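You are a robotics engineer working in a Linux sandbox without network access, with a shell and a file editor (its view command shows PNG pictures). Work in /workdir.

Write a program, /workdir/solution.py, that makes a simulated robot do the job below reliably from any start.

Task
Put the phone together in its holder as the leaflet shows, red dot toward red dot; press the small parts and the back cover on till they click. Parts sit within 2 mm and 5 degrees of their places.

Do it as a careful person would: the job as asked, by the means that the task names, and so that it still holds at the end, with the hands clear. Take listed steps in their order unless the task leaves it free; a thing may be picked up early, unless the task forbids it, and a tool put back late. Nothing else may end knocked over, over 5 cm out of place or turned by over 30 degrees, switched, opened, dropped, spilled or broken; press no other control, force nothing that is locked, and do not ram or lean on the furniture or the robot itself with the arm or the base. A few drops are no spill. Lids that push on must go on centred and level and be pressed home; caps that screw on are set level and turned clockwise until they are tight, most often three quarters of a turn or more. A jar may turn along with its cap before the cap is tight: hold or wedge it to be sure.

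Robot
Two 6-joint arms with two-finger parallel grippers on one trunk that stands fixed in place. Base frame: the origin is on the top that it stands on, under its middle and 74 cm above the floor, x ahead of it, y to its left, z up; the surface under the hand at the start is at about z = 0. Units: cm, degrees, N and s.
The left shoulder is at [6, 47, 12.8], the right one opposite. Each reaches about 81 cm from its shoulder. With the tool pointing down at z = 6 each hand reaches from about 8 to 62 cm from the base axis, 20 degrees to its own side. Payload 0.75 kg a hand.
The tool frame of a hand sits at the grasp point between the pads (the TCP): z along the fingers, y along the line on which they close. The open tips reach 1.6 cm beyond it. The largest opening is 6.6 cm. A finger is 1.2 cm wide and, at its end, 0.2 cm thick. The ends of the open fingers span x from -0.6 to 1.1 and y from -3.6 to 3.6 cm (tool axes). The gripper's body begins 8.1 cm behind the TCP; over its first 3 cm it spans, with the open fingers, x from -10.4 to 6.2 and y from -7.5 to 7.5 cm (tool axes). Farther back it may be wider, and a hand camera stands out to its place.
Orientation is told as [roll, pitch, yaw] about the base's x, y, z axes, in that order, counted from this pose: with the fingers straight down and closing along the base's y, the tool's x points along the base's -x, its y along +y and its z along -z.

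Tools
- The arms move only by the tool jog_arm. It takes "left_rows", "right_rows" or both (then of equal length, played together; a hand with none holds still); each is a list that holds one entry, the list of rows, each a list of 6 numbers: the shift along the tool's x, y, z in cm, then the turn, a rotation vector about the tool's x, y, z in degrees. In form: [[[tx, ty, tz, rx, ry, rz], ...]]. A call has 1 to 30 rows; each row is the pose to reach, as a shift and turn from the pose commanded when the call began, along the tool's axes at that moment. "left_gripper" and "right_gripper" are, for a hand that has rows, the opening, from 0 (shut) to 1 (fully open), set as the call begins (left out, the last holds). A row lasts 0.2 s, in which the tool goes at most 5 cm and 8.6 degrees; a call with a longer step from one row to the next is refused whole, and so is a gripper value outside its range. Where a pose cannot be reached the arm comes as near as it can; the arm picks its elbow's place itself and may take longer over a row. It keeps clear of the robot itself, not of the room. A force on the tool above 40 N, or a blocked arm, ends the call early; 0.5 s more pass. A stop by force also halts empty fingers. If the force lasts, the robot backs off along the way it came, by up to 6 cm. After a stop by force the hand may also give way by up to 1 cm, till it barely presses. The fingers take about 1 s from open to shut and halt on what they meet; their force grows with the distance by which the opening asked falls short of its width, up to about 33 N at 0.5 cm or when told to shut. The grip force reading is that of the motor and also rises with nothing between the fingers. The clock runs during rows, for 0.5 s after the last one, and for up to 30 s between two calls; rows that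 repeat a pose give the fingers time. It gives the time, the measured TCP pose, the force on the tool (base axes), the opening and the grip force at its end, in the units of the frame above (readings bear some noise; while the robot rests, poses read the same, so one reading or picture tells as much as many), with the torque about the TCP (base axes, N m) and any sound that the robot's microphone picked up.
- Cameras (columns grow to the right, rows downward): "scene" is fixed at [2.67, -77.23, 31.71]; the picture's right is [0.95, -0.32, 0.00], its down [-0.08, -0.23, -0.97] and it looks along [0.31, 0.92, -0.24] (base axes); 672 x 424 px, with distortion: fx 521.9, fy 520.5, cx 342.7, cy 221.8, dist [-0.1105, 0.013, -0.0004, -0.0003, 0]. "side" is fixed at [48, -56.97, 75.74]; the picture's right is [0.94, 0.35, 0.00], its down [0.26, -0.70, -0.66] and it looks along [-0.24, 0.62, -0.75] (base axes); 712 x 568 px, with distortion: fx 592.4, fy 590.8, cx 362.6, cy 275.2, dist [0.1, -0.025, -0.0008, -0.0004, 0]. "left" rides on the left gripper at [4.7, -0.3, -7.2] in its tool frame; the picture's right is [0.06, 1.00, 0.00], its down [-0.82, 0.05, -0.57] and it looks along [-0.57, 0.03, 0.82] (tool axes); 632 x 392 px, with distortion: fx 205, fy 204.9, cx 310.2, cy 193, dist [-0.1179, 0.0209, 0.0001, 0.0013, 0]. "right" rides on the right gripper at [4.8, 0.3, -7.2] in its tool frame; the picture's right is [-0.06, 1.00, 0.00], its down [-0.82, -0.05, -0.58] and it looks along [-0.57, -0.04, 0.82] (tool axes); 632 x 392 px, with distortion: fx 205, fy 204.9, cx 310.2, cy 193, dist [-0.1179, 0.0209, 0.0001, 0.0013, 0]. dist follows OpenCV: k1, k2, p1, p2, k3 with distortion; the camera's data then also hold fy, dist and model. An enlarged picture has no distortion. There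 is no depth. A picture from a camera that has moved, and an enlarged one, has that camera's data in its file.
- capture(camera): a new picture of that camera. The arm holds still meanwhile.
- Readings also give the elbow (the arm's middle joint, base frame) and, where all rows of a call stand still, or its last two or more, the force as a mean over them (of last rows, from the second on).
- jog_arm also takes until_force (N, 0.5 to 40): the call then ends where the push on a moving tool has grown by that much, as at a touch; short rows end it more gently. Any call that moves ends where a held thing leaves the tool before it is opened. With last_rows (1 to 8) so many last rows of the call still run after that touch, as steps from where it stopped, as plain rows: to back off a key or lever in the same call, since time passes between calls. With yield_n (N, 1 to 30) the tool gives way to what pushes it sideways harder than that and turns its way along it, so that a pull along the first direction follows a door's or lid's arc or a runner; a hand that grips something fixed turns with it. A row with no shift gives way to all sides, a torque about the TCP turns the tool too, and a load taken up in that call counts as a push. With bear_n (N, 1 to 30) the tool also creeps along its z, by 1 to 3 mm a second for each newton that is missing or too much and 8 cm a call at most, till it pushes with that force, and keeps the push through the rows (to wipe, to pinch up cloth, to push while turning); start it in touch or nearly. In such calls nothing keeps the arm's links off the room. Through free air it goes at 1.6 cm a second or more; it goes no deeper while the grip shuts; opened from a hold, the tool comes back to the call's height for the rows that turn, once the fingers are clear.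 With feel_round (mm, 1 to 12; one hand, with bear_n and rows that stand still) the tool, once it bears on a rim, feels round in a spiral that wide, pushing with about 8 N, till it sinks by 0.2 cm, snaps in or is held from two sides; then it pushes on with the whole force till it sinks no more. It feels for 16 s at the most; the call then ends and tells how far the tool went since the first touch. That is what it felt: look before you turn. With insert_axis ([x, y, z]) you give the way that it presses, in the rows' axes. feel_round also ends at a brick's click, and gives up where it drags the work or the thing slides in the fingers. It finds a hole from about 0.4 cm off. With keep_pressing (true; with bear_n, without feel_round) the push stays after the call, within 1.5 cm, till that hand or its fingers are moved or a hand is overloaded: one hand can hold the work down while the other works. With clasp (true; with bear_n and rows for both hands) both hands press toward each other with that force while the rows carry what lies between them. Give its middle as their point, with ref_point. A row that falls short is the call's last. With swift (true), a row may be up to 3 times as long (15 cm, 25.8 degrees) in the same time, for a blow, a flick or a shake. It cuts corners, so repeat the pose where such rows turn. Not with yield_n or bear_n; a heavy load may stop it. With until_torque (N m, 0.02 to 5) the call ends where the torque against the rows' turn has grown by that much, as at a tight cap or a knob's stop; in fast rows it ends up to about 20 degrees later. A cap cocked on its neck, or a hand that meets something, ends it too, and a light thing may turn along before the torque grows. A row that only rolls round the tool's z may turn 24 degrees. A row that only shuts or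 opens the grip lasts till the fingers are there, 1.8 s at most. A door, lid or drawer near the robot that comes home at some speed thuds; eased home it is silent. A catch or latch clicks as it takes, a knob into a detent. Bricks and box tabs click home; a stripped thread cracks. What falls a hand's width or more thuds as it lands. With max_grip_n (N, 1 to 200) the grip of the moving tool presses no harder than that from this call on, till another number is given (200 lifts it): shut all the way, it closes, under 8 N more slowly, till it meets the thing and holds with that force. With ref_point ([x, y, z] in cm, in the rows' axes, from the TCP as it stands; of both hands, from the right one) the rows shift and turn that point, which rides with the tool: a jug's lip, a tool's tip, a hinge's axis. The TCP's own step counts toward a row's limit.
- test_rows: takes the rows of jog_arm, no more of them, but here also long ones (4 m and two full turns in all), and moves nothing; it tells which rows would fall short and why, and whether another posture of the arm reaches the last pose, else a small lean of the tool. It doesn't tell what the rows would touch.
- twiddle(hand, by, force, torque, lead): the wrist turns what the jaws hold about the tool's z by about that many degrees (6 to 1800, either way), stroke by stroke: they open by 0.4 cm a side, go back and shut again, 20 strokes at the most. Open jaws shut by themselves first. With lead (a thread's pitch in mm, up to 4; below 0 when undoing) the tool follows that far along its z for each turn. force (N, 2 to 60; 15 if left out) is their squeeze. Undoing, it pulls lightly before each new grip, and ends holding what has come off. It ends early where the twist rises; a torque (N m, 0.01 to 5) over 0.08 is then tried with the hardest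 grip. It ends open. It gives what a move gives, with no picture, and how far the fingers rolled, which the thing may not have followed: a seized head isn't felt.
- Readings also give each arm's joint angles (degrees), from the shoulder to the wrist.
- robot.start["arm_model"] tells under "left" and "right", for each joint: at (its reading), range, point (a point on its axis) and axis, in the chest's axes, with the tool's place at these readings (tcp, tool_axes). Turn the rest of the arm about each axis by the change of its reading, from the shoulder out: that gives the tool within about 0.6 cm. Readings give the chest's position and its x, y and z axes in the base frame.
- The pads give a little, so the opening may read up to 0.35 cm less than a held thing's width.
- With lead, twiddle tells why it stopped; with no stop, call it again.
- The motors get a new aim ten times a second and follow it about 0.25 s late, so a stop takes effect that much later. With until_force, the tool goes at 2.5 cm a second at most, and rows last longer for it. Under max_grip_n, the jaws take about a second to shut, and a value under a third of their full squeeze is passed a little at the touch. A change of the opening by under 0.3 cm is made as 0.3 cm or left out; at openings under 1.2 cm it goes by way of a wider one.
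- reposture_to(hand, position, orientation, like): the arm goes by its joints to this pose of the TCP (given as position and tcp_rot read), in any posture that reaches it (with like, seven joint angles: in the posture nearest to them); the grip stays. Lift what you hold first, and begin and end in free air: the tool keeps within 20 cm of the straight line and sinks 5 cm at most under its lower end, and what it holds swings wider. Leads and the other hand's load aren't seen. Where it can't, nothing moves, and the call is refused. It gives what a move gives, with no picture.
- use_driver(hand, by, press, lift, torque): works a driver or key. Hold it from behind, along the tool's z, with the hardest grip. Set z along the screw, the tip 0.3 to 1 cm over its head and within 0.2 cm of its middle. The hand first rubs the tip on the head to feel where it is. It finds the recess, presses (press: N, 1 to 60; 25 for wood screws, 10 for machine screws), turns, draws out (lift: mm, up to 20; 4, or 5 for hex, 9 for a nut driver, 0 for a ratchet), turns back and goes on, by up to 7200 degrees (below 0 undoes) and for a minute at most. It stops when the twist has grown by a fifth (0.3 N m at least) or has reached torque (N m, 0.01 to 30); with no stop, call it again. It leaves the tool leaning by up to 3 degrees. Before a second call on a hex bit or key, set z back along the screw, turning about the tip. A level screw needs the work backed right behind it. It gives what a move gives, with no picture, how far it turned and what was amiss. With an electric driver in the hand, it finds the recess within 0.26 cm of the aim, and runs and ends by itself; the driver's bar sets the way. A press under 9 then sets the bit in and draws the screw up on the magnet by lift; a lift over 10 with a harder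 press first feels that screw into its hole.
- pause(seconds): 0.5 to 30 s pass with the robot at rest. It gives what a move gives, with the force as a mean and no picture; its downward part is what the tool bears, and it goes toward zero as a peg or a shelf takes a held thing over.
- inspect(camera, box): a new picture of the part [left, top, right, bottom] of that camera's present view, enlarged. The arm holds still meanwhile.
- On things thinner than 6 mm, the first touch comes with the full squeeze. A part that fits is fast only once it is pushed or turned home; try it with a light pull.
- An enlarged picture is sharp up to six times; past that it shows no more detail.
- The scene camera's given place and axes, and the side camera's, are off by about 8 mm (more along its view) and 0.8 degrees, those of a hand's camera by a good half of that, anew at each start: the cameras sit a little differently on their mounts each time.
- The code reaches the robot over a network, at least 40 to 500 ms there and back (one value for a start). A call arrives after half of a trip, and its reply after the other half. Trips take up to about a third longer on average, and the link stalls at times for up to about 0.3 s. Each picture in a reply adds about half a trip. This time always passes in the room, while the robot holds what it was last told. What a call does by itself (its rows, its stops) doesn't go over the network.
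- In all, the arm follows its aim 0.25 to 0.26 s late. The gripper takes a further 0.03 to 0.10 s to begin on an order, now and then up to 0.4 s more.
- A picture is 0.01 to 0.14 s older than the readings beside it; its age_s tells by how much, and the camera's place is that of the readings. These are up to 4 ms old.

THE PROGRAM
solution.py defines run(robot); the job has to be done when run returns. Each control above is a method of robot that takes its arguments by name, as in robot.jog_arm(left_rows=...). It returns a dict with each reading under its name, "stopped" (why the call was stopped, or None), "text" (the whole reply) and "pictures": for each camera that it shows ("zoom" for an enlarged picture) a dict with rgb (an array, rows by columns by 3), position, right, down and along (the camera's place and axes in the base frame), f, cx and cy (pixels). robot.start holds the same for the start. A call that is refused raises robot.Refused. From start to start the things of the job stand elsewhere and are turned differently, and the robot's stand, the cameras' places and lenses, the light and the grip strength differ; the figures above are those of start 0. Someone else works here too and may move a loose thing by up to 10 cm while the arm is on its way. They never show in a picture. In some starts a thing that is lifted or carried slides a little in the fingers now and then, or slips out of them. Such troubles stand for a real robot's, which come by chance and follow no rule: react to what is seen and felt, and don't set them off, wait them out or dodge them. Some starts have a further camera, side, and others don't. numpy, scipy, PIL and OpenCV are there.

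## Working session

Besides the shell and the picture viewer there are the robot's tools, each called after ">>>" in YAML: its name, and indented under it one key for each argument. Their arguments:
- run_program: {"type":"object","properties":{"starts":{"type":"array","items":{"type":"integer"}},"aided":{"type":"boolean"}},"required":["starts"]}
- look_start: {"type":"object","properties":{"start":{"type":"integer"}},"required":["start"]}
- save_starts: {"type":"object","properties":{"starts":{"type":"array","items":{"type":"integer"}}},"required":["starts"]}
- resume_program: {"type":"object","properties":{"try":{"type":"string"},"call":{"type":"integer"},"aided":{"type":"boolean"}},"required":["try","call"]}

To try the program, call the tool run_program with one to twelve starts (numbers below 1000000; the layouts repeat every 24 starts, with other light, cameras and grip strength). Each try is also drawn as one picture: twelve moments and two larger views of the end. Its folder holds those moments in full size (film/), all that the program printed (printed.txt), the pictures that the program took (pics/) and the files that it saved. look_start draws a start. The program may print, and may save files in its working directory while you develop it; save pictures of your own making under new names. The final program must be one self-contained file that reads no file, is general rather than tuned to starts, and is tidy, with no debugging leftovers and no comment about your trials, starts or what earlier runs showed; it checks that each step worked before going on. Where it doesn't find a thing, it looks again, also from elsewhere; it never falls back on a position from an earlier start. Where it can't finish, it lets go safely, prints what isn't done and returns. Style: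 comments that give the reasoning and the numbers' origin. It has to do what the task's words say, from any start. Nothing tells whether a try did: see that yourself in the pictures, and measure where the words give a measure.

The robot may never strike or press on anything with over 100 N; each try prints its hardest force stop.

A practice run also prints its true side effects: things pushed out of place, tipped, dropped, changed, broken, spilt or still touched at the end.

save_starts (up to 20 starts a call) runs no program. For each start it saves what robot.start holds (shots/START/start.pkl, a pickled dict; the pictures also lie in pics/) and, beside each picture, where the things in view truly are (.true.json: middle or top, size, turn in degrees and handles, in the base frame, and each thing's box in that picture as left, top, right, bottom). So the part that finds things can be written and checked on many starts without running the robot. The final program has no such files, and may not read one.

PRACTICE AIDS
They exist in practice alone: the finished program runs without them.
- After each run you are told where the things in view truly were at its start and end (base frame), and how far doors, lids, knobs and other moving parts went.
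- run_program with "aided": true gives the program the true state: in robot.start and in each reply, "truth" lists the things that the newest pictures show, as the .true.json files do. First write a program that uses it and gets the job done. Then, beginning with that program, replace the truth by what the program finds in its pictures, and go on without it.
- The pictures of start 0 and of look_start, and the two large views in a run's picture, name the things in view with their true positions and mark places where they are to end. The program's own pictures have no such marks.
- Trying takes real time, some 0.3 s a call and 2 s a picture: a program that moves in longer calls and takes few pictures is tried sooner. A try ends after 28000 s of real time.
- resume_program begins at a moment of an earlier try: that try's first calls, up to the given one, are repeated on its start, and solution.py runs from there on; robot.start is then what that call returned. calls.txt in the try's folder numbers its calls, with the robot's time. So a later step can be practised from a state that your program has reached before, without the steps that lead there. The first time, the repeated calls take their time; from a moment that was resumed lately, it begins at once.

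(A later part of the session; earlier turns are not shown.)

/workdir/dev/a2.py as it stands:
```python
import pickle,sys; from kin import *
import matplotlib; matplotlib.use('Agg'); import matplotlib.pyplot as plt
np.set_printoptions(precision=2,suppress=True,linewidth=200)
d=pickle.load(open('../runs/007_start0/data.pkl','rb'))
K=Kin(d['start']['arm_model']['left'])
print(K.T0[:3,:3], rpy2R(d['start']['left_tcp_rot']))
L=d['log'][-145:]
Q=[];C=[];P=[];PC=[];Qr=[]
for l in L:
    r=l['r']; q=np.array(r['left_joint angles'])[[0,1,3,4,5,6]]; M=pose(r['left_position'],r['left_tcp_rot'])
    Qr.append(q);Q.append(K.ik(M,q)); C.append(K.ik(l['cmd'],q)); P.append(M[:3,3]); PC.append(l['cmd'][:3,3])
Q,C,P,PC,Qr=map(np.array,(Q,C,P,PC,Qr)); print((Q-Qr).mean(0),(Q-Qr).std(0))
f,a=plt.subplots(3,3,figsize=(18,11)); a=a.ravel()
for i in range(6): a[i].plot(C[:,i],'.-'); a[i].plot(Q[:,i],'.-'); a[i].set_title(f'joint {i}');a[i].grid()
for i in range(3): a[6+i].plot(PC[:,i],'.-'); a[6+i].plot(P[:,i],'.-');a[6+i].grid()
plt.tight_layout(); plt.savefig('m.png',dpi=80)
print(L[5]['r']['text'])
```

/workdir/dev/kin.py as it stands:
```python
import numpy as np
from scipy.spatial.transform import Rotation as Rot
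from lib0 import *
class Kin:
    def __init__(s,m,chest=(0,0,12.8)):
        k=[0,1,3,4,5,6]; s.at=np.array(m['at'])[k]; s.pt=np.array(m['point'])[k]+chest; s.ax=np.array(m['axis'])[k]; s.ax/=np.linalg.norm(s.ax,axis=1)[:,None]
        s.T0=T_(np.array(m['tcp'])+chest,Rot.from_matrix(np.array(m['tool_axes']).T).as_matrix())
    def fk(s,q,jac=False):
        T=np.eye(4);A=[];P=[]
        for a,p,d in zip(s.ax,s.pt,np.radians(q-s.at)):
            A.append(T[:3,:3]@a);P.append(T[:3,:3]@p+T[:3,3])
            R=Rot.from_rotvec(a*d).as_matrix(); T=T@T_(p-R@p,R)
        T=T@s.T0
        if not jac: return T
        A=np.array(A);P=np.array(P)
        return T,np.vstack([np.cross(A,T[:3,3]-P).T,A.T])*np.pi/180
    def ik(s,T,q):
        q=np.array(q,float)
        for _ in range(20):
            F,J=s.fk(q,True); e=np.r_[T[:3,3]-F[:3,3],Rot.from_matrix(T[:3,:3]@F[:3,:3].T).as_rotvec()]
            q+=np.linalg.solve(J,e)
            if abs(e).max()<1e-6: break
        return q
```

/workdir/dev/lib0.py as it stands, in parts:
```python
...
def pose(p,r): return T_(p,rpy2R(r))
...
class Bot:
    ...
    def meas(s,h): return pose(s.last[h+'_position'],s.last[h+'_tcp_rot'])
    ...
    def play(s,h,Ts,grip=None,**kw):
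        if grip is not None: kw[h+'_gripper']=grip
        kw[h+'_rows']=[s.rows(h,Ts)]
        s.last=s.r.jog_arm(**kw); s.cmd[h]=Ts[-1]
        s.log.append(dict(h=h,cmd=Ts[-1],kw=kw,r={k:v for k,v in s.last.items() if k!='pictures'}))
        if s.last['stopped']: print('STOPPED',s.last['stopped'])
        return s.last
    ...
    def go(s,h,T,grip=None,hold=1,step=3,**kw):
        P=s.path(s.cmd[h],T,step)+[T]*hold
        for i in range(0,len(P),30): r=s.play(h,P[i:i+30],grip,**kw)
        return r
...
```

View /workdir/dev/m.png

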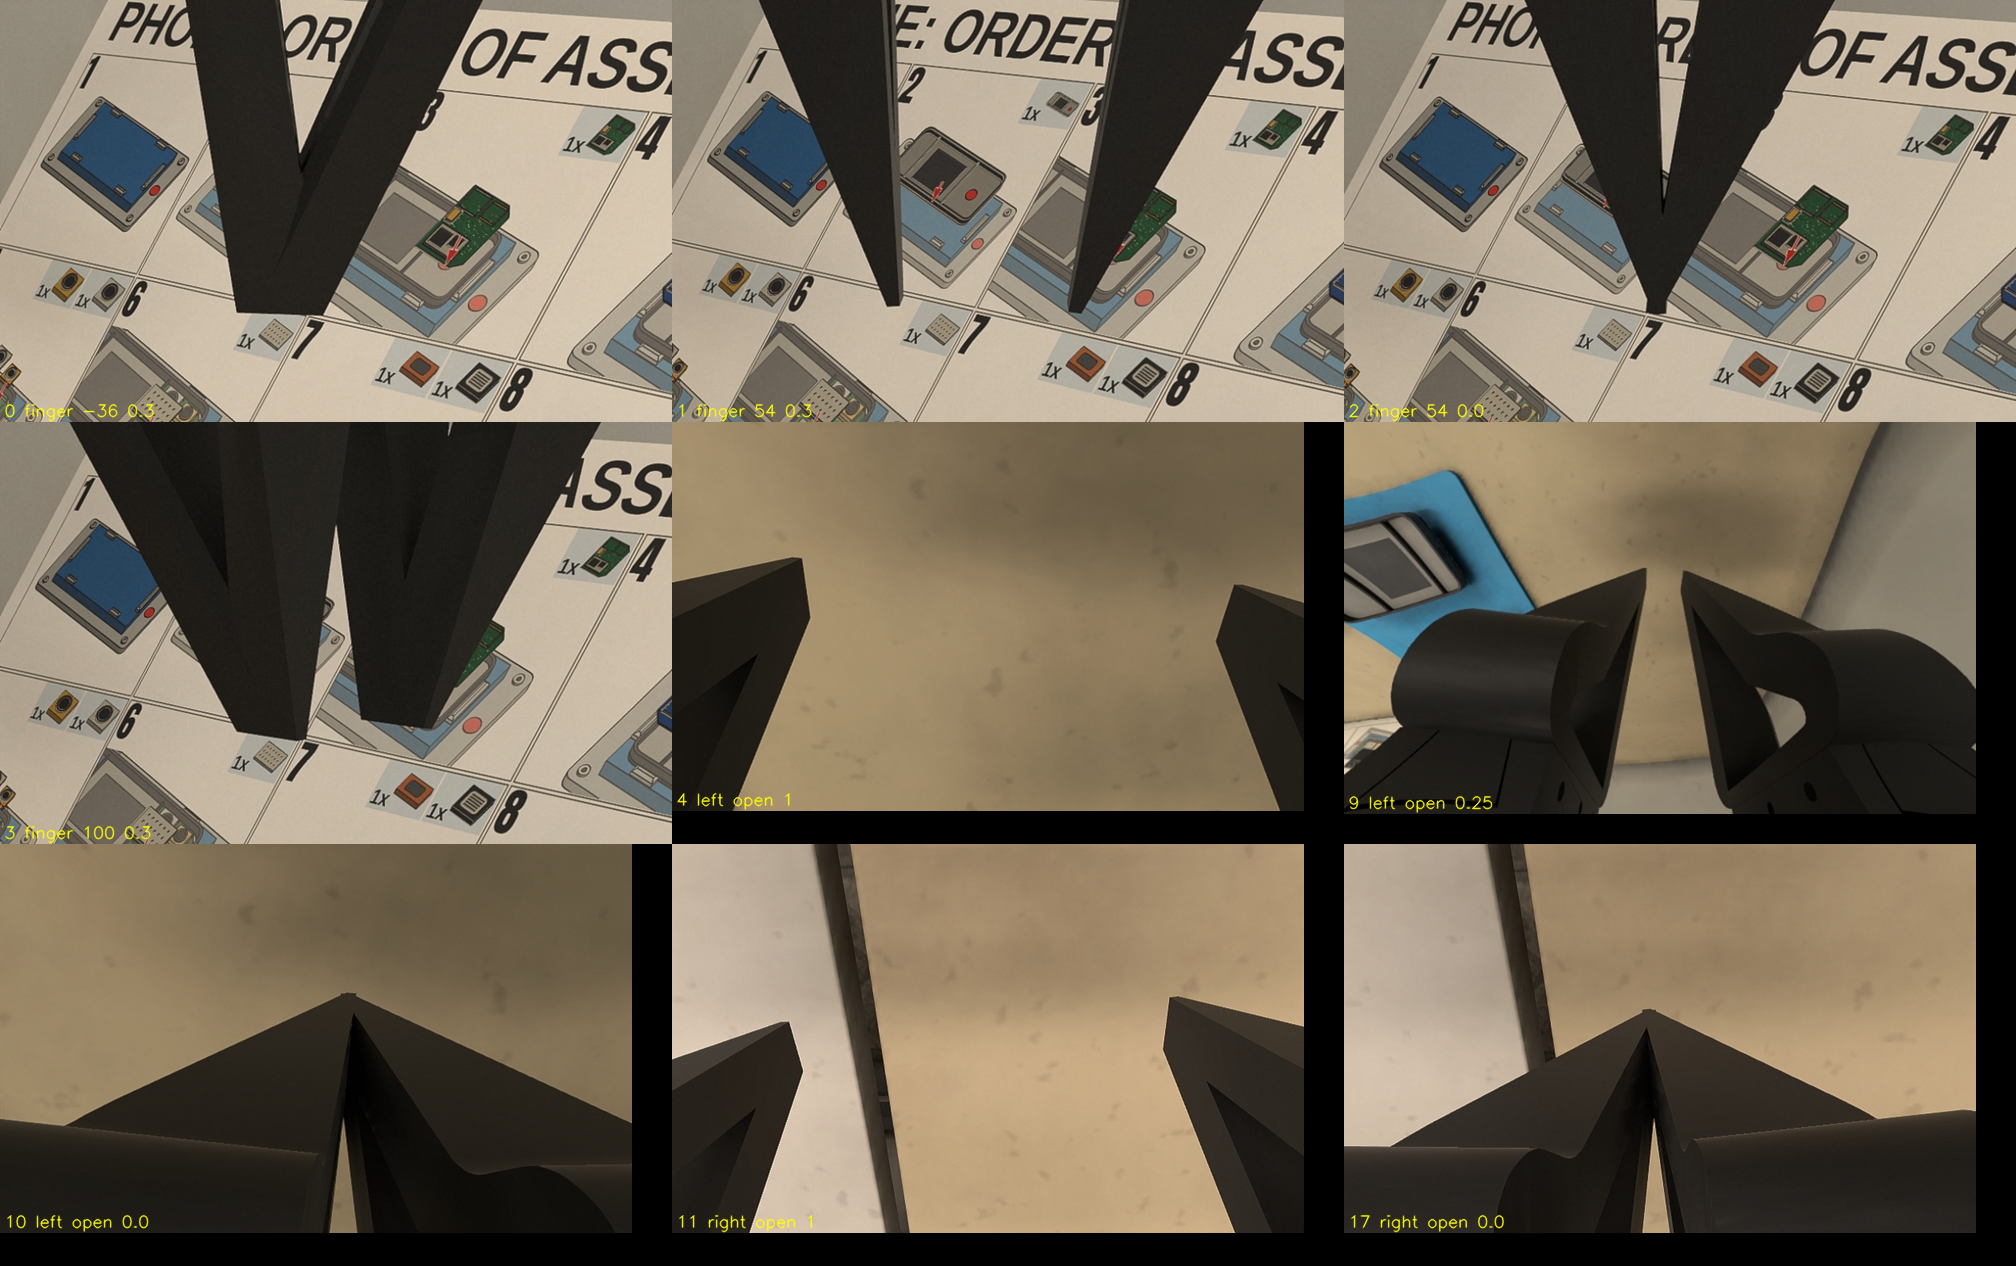

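```bash
cd /workdir/dev; cat > plot.py <<'E'
import numpy as np,cv2
COL=[(200,60,0),(0,0,220),(0,150,0),(150,0,150),(0,150,200),(90,90,90)]
def panel(series,title='',w=450,h=260,xs=None,lines=True):
    im=np.full((h,w,3),255,np.uint8); S=[np.asarray(s,float) for s in series]
    X=[np.arange(len(s)) if xs is None else np.asarray(xs[i] if isinstance(xs,list) else xs,float) for i,s in enumerate(S)]
    lo=min(np.nanmin(s) for s in S);hi=max(np.nanmax(s) for s in S)+1e-9; xl=min(x.min() for x in X);xh=max(x.max() for x in X)+1e-9
    fy=lambda y:(h-16-(y-lo)/(hi-lo)*(h-36)); fx=lambda x:48+(x-xl)/(xh-xl)*(w-54)
    for y in np.linspace(lo,hi,5): cv2.line(im,(48,int(fy(y))),(w,int(fy(y))),(220,220,220)); cv2.putText(im,f'{y:.2f}',(0,int(fy(y))+4),0,.38,(0,0,0),1,cv2.LINE_AA)
    for x in np.linspace(xl,xh,5): cv2.putText(im,f'{x:.1f}',(int(fx(x))-22,h-2),0,.35,(0,0,0),1,cv2.LINE_AA)
    for s,x,c in zip(S,X,COL):
        ok=~np.isnan(s); p=np.c_[fx(x[ok]),fy(s[ok])].astype(np.int32)
        if lines: cv2.polylines(im,[p],False,c,1,cv2.LINE_AA)
        for q in p: cv2.circle(im,tuple(int(v) for v in q),1 if lines else 2,c,-1)
    cv2.putText(im,title,(50,12),0,.45,(0,0,0),1,cv2.LINE_AA); return im
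def save(ps,cols,out='m.png'):
    while len(ps)%cols: ps.append(np.full_like(ps[0],255))
    cv2.imwrite(out,np.vstack([np.hstack(ps[i:i+cols]) for i in range(0,len(ps),cols)]))
E
sed -i '/matplotlib/d; /^f,a=/,/^plt/d' a2.py; cat >> a2.py <<'E'
import plot
plot.save([plot.panel([C[:,i],Q[:,i]],f'joint {i}') for i in range(6)]+[plot.panel([PC[:,i],P[:,i]],'xyz'[i]) for i in range(3)]+[plot.panel([(C-Q)[:,i]],f'cmd-meas {i}') for i in range(6)],3)
E
python3 a2.py
```

```text
[[-1.    0.   -0.02]
 [ 0.    1.    0.01]
 [ 0.02  0.01 -1.  ]] [[-1.    0.01 -0.02]
 [ 0.01  1.    0.01]
 [ 0.02  0.01 -1.  ]]
[-0.   -0.01  0.02  0.02 -0.02 -0.01] [0.03 0.04 0.06 0.03 0.06 0.05]
time_s: 71.5
left_position: [33.42, 5.28, 5.55]
left_tcp_rot: [1.0, 0.6, -0.2]
left_contact_force: [-3.3, 4.1, 0.7]
left_torque: [-0.06, -0.02, 0.02]
left_opening: 6.61
left_gripper_force: 0.1
left_joint angles: [56.7, 33.9, 0.0, 73.3, 0.0, 74.0, 56.4]
left_elbow: [17.89, 28.9, 34.39]
right_position: [30.0, -40.26, 19.72]
right_tcp_rot: [-0.3, 1.0, 0.2]
right_contact_force: [0.1, -0.7, -0.2]
right_torque: [-0.01, -0.02, 0.01]
right_opening: 6.54
right_gripper_force: 0.1
right_joint angles: [15.7, -19.8, 0.0, 116.2, 0.0, 84.6, 15.5]
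right_elbow: [1.6, -48.2, 43.1]
left joints allow a turn about the tool's z of: [230.0, -120.0]
chest position: [0.03, -0.01, 12.79]
chest axes: [[1.0, 0.0, 0.0], [0.0, 1.0, 0.0], [0.0, 0.0, 1.0]]
```

View /workdir/dev/m.png

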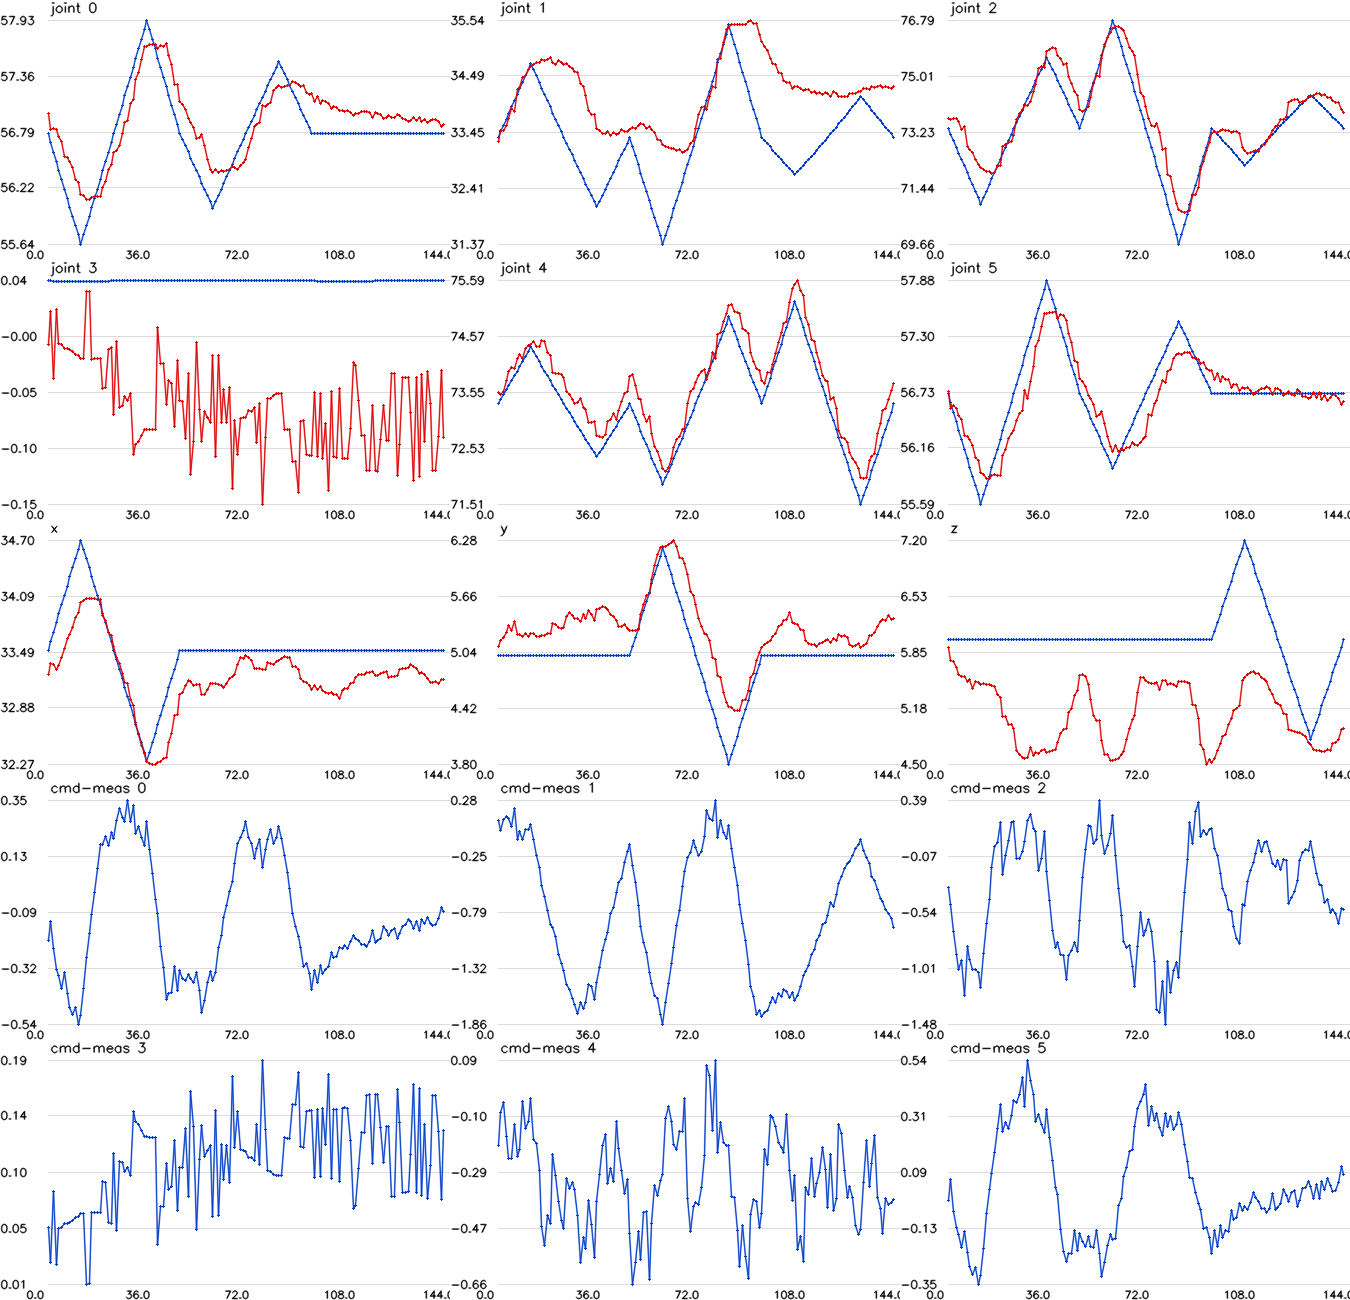

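```bash
cd /workdir/dev; cat > e3.py <<'E'
def run(robot):
    b=Bot(robot); K=Kin(robot.start['arm_model']['left'])
    b.go('right',pose([30,-40,20],[0,0,0]))
    b.go('left',pose([33,5,14],[0,0,0]))
    b.go('left',pose([33.5,5,8],[0,0,0]))
    J=lambda:np.array(b.last['left_joint angles'])[[0,1,3,4,5,6]]
    qm=lambda:K.ik(b.meas('left'),J())
    rec=[]
    def cmd(qs,tag):
        b.play('left',[K.fk(q) for q in qs]); rec.append((tag,b.last['time_s'],qs[-1].copy(),qm(),J(),b.last['left_position']))
    def pause(t,tag):
        b.last=robot.pause(seconds=t); rec.append((tag,b.last['time_s'],rec[-1][2],qm(),J(),b.last['left_position']))
    q=K.ik(b.cmd['left'],J())
    q=q+2*np.array([1,-1,1,1,1,1]); cmd([q],'step')
    for i in range(10): pause(2,'pause')
    q=q-4*np.array([1,-1,1,1,1,1]); cmd([q],'step')
    for i in range(10): cmd([q]*8,'rows')
    cen=np.array([-.05,-.75,-.45,.0,-.33,.08]); B=np.array([.33,.9,.6,.2,.2,.3])
    # pulses of growing size about the middle of the band
    for n in (1,3):
      for sg in(1,-1):
        for a in(.5,.7,.8,.9,1,1.1,1.2,1.3,1.5,1.5):
            m=qm()+cen
            cmd([m+sg*a*B]*n+[m],f'pulse {n} {sg*a}')
    # slow ramps
    for sg in(1,-1):
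        q=qm()+cen
        for i in range(60):
            q=q+sg*.05*np.array([1,1,1,1,1,1]); cmd([q],'ramp')
    pickle.dump(rec,open('rec.pkl','wb'))
E
cat lib0.py > ../solution.py; sed '/^from lib0/d' kin.py >> ../solution.py; cat e3.py >> ../solution.py
```

```text
(no output)
```

>>> run_program:
  starts: [0]

```text
start 0: the program crashed; ended at 35 s after 15 calls; force stops 0; side effects: none; picture: runs/008_start0/film.png
truly, at the start (base frame, cm): phone frame middle [28.1, 29.3, 1.8], turned -79.0 degrees; main board middle [36.6, 37.7, 1.5], turned -79.0 degrees; charging board middle [33.8, -10.2, 1.6], turned -84.0 degrees; phone battery middle [25.6, -30.5, 1.6], turned -84.0 degrees; large camera middle [38.1, 30.3, 1.6], turned -79.0 degrees; small camera middle [39.1, 24.8, 1.6], turned -79.0 degrees; loudspeaker middle [32.0, -15.8, 1.6], turned -84.0 degrees; vibration motor middle [36.8, -15.3, 1.6], turned -84.0 degrees; board shield middle [37.8, -25.9, 1.4], turned -84.0 degrees; connector strip middle [33.0, -26.3, 1.3], turned -84.0 degrees; back cover middle [24.2, -16.8, 1.5], turned -84.0 degrees; blue parts board middle [30.3, -21.4, 0.7], turned -84.0 degrees; blue parts board middle [33.2, 30.4, 0.7], turned -79.0 degrees; leaflet middle [62.0, 4.0, 13.3], turned -87.0 degrees
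truly, at the end (base frame, cm): phone frame middle [28.1, 29.3, 1.8], turned -79.0 degrees; main board middle [36.6, 37.7, 1.5], turned -79.0 degrees; charging board middle [33.8, -10.2, 1.6], turned -84.0 degrees; phone battery middle [25.6, -30.5, 1.6], turned -84.0 degrees; large camera middle [38.1, 30.3, 1.6], turned -79.0 degrees; small camera middle [39.1, 24.8, 1.6], turned -79.0 degrees; loudspeaker middle [32.0, -15.8, 1.6], turned -84.0 degrees; vibration motor middle [36.8, -15.3, 1.6], turned -84.0 degrees; board shield middle [37.8, -25.9, 1.4], turned -84.0 degrees; connector strip middle [33.0, -26.3, 1.3], turned -84.0 degrees; back cover middle [24.2, -16.8, 1.5], turned -84.0 degrees; blue parts board middle [33.2, 30.4, 0.7], turned -79.0 degrees; blue parts board middle [30.3, -21.4, 0.7], turned -84.0 degrees; leaflet middle [62.0, 4.0, 13.3], turned -87.0 degrees
Traceback (most recent call last):
  File "solution.py", line 82, in run
    q=q-4*np.array([1,-1,1,1,1,1]); cmd([q],'step')
                                    ~~~^^^^^^^^^^^^
  File "solution.py", line 76, in cmd
    b.play('left',[K.fk(q) for q in qs]); rec.append((tag,b.last['time_s'],qs[-1].copy(),qm(),J(),b.last['left_position']))
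    ~~~~~~^^^^^^^^^^^^^^^^^^^^^^^^^^^^^^
  File "solution.py", line 26, in play
    s.last=s.r.jog_arm(**kw); s.cmd[h]=Ts[-1]
           ~~~~~~~~~~~^^^^^^
Refused: row 1 steps farther than a row can; nothing moved
```

```bash
cd /workdir/dev; cat > a3.py <<'E'
import pickle,numpy as np,plot
np.set_printoptions(precision=2,suppress=True,linewidth=200,floatmode='fixed',sign=' ')
R=pickle.load(open('../runs/008_start0/rec.pkl','rb'))
for i,r in enumerate(R):
    if r[0]!='ramp': print(f'{r[0]:13s} {r[1]:5.1f}',r[2]-r[3] if 'pulse' not in r[0] else r[3]-R[i-1][3],r[5] if 'pulse' not in r[0] else '')
A=[r for r in R if r[0]=='ramp']; C=np.array([r[2] for r in A]); Q=np.array([r[3] for r in A])
plot.save([plot.panel([C[:,i],Q[:,i]],f'joint {i}') for i in range(6)]+[plot.panel([(C-Q)[:,i]],f'cmd-meas vs q {i}',xs=Q[:,i]) for i in range(6)],3)
E
python3 a3.py
```

```text
Traceback (most recent call last):
  File "/workdir/dev/a3.py", line 3, in <module>
    R=pickle.load(open('../runs/008_start0/rec.pkl','rb'))
                  ~~~~^^^^^^^^^^^^^^^^^^^^^^^^^^^^^^^^^^^
FileNotFoundError: [Errno 2] No such file or directory: '../runs/008_start0/rec.pkl'
```

View /workdir/dev/m.png

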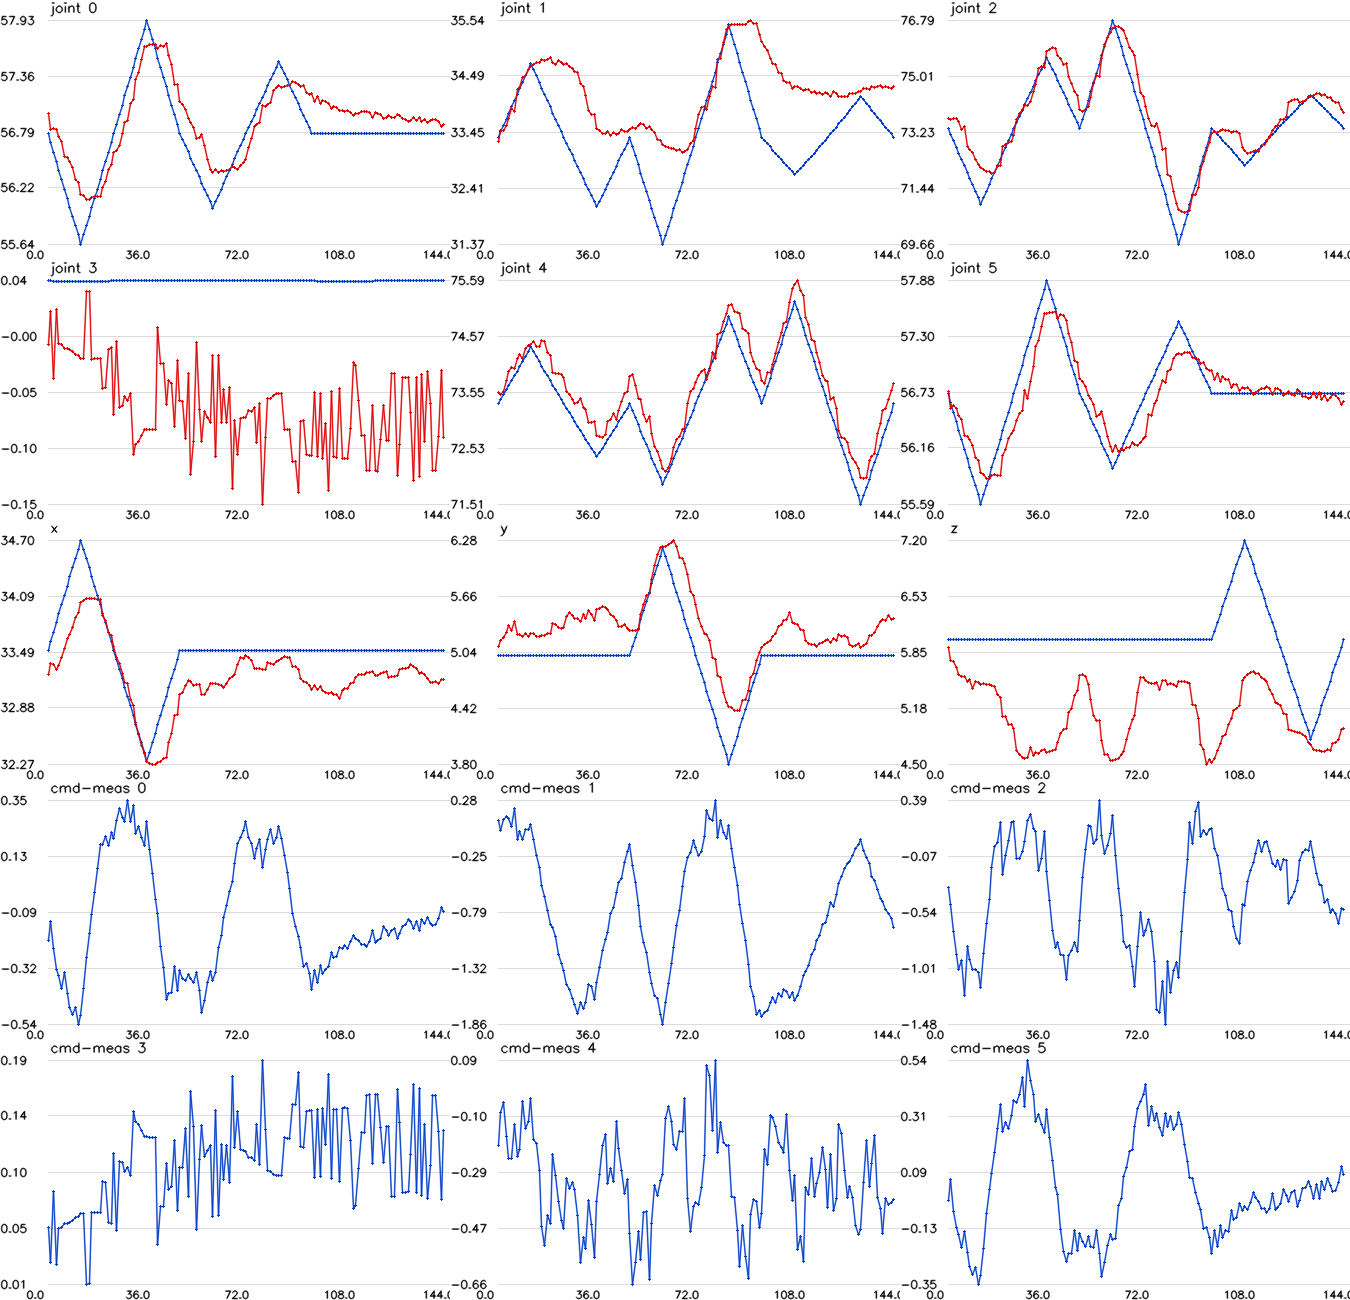

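```bash
cd /workdir/dev; sed -i "s/q=q-4\*np.array(\[1,-1,1,1,1,1\]); cmd(\[q\],'step')/v=np.array([1,-1,1,1,1,1]); q=q-4*v; cmd([q+3*v,q+2*v,q+v,q],'step')/" e3.py; cat lib0.py > ../solution.py; sed '/^from lib0/d' kin.py >> ../solution.py; cat e3.py >> ../solution.py
```

```text
(no output)
```

>>> run_program:
  starts: [0]

```text
start 0: the program ran to its end; ended at 224 s after 185 calls; force stops 0; side effects: none; picture: runs/009_start0/film.png
truly, at the start (base frame, cm): phone frame middle [28.1, 29.3, 1.8], turned -79.0 degrees; main board middle [36.6, 37.7, 1.5], turned -79.0 degrees; charging board middle [33.8, -10.2, 1.6], turned -84.0 degrees; phone battery middle [25.6, -30.5, 1.6], turned -84.0 degrees; large camera middle [38.1, 30.3, 1.6], turned -79.0 degrees; small camera middle [39.1, 24.8, 1.6], turned -79.0 degrees; loudspeaker middle [32.0, -15.8, 1.6], turned -84.0 degrees; vibration motor middle [36.8, -15.3, 1.6], turned -84.0 degrees; board shield middle [37.8, -25.9, 1.4], turned -84.0 degrees; connector strip middle [33.0, -26.3, 1.3], turned -84.0 degrees; back cover middle [24.2, -16.8, 1.5], turned -84.0 degrees; blue parts board middle [30.3, -21.4, 0.7], turned -84.0 degrees; blue parts board middle [33.2, 30.4, 0.7], turned -79.0 degrees; leaflet middle [62.0, 4.0, 13.3], turned -87.0 degrees
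truly, at the end (base frame, cm): phone frame middle [28.1, 29.3, 1.8], turned -79.0 degrees; main board middle [36.6, 37.7, 1.5], turned -79.0 degrees; charging board middle [33.8, -10.2, 1.6], turned -84.0 degrees; phone battery middle [25.6, -30.5, 1.6], turned -84.0 degrees; large camera middle [38.1, 30.3, 1.6], turned -79.0 degrees; small camera middle [39.1, 24.8, 1.6], turned -79.0 degrees; loudspeaker middle [32.0, -15.8, 1.6], turned -84.0 degrees; vibration motor middle [36.8, -15.3, 1.6], turned -84.0 degrees; board shield middle [37.8, -25.9, 1.4], turned -84.0 degrees; connector strip middle [33.0, -26.3, 1.3], turned -84.0 degrees; back cover middle [24.2, -16.8, 1.5], turned -84.0 degrees; leaflet middle [62.0, 4.0, 13.3], turned -87.0 degrees; blue parts board middle [33.2, 30.4, 0.7], turned -79.0 degrees; blue parts board middle [30.3, -21.4, 0.7], turned -84.0 degrees
```

```bash
cd /workdir/dev; sed -i 's/008_/009_/' a3.py; python3 a3.py
```

```text
step            7.2 [ 0.41 -1.85  0.35  0.38 -0.41  0.75] [31.01, 5.34, 7.35]
pause          10.0 [ 0.39 -1.75  0.26  0.30 -0.47  0.75] [30.94, 5.36, 7.39]
pause          12.7 [ 0.38 -1.68  0.19  0.30 -0.48  0.74] [30.92, 5.38, 7.42]
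pause          15.4 [ 0.36 -1.62  0.18  0.29 -0.52  0.71] [30.89, 5.38, 7.46]
pause          18.1 [ 0.35 -1.56  0.10  0.29 -0.51  0.71] [30.87, 5.4, 7.48]
pause          20.7 [ 0.36 -1.47  0.01  0.24 -0.42  0.73] [30.86, 5.4, 7.51]
pause          23.6 [ 0.36 -1.42 -0.01  0.24 -0.45  0.72] [30.85, 5.41, 7.54]
pause          26.4 [ 0.35 -1.38 -0.02  0.24 -0.48  0.72] [30.84, 5.42, 7.57]
pause          29.1 [ 0.36 -1.34 -0.01  0.24 -0.53  0.72] [30.84, 5.43, 7.61]
pause          31.8 [ 0.35 -1.32 -0.01  0.24 -0.55  0.71] [30.83, 5.43, 7.63]
pause          34.5 [ 0.34 -1.29  0.00  0.24 -0.59  0.70] [30.82, 5.43, 7.66]
step           36.0 [-0.20 -0.53 -0.04 -0.26 -1.21  0.06] [35.84, 5.43, 6.77]
rows           38.3 [-0.21 -0.62  0.11 -0.18 -1.22  0.03] [35.89, 5.39, 6.77]
rows           40.7 [-0.23 -0.63  0.14 -0.24 -1.15  0.03] [35.88, 5.34, 6.77]
rows           43.0 [-0.25 -0.63  0.14 -0.15 -1.09 -0.02] [35.9, 5.33, 6.77]
rows           45.3 [-0.25 -0.69  0.24 -0.15 -1.14 -0.01] [35.92, 5.31, 6.77]
rows           47.6 [-0.20 -0.70  0.27 -0.15 -1.15  0.04] [35.96, 5.33, 6.77]
rows           49.9 [-0.18 -0.73  0.30 -0.15 -1.15  0.06] [35.98, 5.33, 6.76]
rows           52.2 [-0.18 -0.77  0.34 -0.15 -1.16  0.06] [35.99, 5.32, 6.75]
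rows           54.5 [-0.16 -0.79  0.39 -0.15 -1.17  0.08] [36.01, 5.32, 6.75]
rows           56.9 [-0.14 -0.84  0.45 -0.15 -1.19  0.09] [36.03, 5.31, 6.74]
rows           59.2 [-0.14 -0.88  0.49 -0.15 -1.20  0.10] [36.04, 5.3, 6.73]
pulse 1 0.5    60.4 [ 0.01  0.06 -0.09  0.19  0.29  0.06] 
pulse 1 0.7    61.5 [-0.02  0.24 -0.08  0.07  0.25 -0.04] 
pulse 1 0.8    62.6 [-0.00  0.06  0.03  0.11  0.11 -0.03] 
pulse 1 0.9    63.7 [ 0.02  0.05 -0.13  0.11  0.28  0.09] 
pulse 1 1      64.8 [-0.01  0.09  0.10  0.01  0.31 -0.02] 
pulse 1 1.1    65.9 [ 0.01  0.15 -0.17  0.10  0.58 -0.03] 
pulse 1 1.2    67.0 [ 0.01  0.01  0.02  0.02  0.11 -0.00] 
pulse 1 1.3    68.2 [-0.00  0.07  0.15  0.16  0.26  0.05] 
pulse 1 1.5    69.5 [ 0.00  0.10  0.05  0.16  0.32 -0.05] 
pulse 1 1.5    70.6 [ 0.04  0.03  0.38  0.07  0.01  0.02] 
pulse 1 -0.5   71.7 [ 0.00  0.01 -0.24  0.00  0.23 -0.00] 
pulse 1 -0.7   72.9 [-0.01  0.03 -0.03 -0.11 -0.19  0.03] 
pulse 1 -0.8   74.0 [-0.02  0.01  0.07  0.06 -0.17 -0.03] 
pulse 1 -0.9   75.1 [ 0.04 -0.10  0.17 -0.12  0.10 -0.04] 
pulse 1 -1     76.2 [-0.05  0.00 -0.03  0.03 -0.19 -0.05] 
pulse 1 -1.1   77.4 [ 0.01 -0.02  0.03 -0.08 -0.07  0.04] 
pulse 1 -1.2   78.5 [-0.04  0.05  0.03 -0.03 -0.22 -0.13] 
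pulse 1 -1.3   79.6 [ 0.03 -0.05 -0.04 -0.08  0.04  0.05] 
pulse 1 -1.5   80.7 [-0.05 -0.08 -0.02 -0.05 -0.18 -0.13] 
pulse 1 -1.5   81.8 [-0.03  0.04 -0.20  0.01 -0.20 -0.03] 
pulse 3 0.5    83.4 [ 0.02 -0.05  0.14  0.06 -0.17  0.01] 
pulse 3 0.7    84.9 [ 0.05 -0.04  0.24  0.05  0.08  0.13] 
pulse 3 0.8    86.4 [-0.01  0.11  0.57  0.14  0.15 -0.06] 
pulse 3 0.9    88.0 [-0.01  0.18  0.17  0.01  0.15 -0.02] 
pulse 3 1      89.5 [ 0.02  0.26  0.12  0.13  0.32  0.07] 
pulse 3 1.1    91.0 [ 0.12  0.24  0.57  0.08 -0.03  0.17] 
pulse 3 1.2    92.6 [ 0.25  0.13  0.50  0.23  0.13  0.16] 
pulse 3 1.3    94.1 [ 0.08  0.38  0.23  0.02 -0.10  0.05] 
pulse 3 1.5    95.6 [-0.01  0.21  0.22 -0.01  0.01  0.48] 
pulse 3 1.5    97.2 [-0.01 -0.04  0.09  0.02 -0.05  0.18] 
pulse 3 -0.5   98.7 [-0.04 -0.00 -0.04  0.17 -0.21 -0.07] 
pulse 3 -0.7  100.2 [-0.06  0.08 -0.16 -0.03 -0.06 -0.04] 
pulse 3 -0.8  101.7 [-0.06  0.01 -0.21 -0.09  0.14 -0.03] 
pulse 3 -0.9  103.2 [-0.20  0.01 -0.19 -0.05  0.04 -0.18] 
pulse 3 -1    104.7 [-0.22 -0.12 -0.61 -0.02  0.37 -0.30] 
pulse 3 -1.1  106.4 [-0.22  0.02 -0.42 -0.15  0.06 -0.17] 
pulse 3 -1.2  107.9 [-0.32 -0.36 -0.48 -0.05  0.34 -0.39] 
pulse 3 -1.3  109.4 [-0.24 -0.01 -0.57 -0.07  0.30 -0.22] 
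pulse 3 -1.5  110.9 [-0.13 -0.41 -0.12 -0.14 -0.31  0.03] 
pulse 3 -1.5  112.4 [-0.15 -0.77 -0.02 -0.11 -0.27 -0.10] 
```

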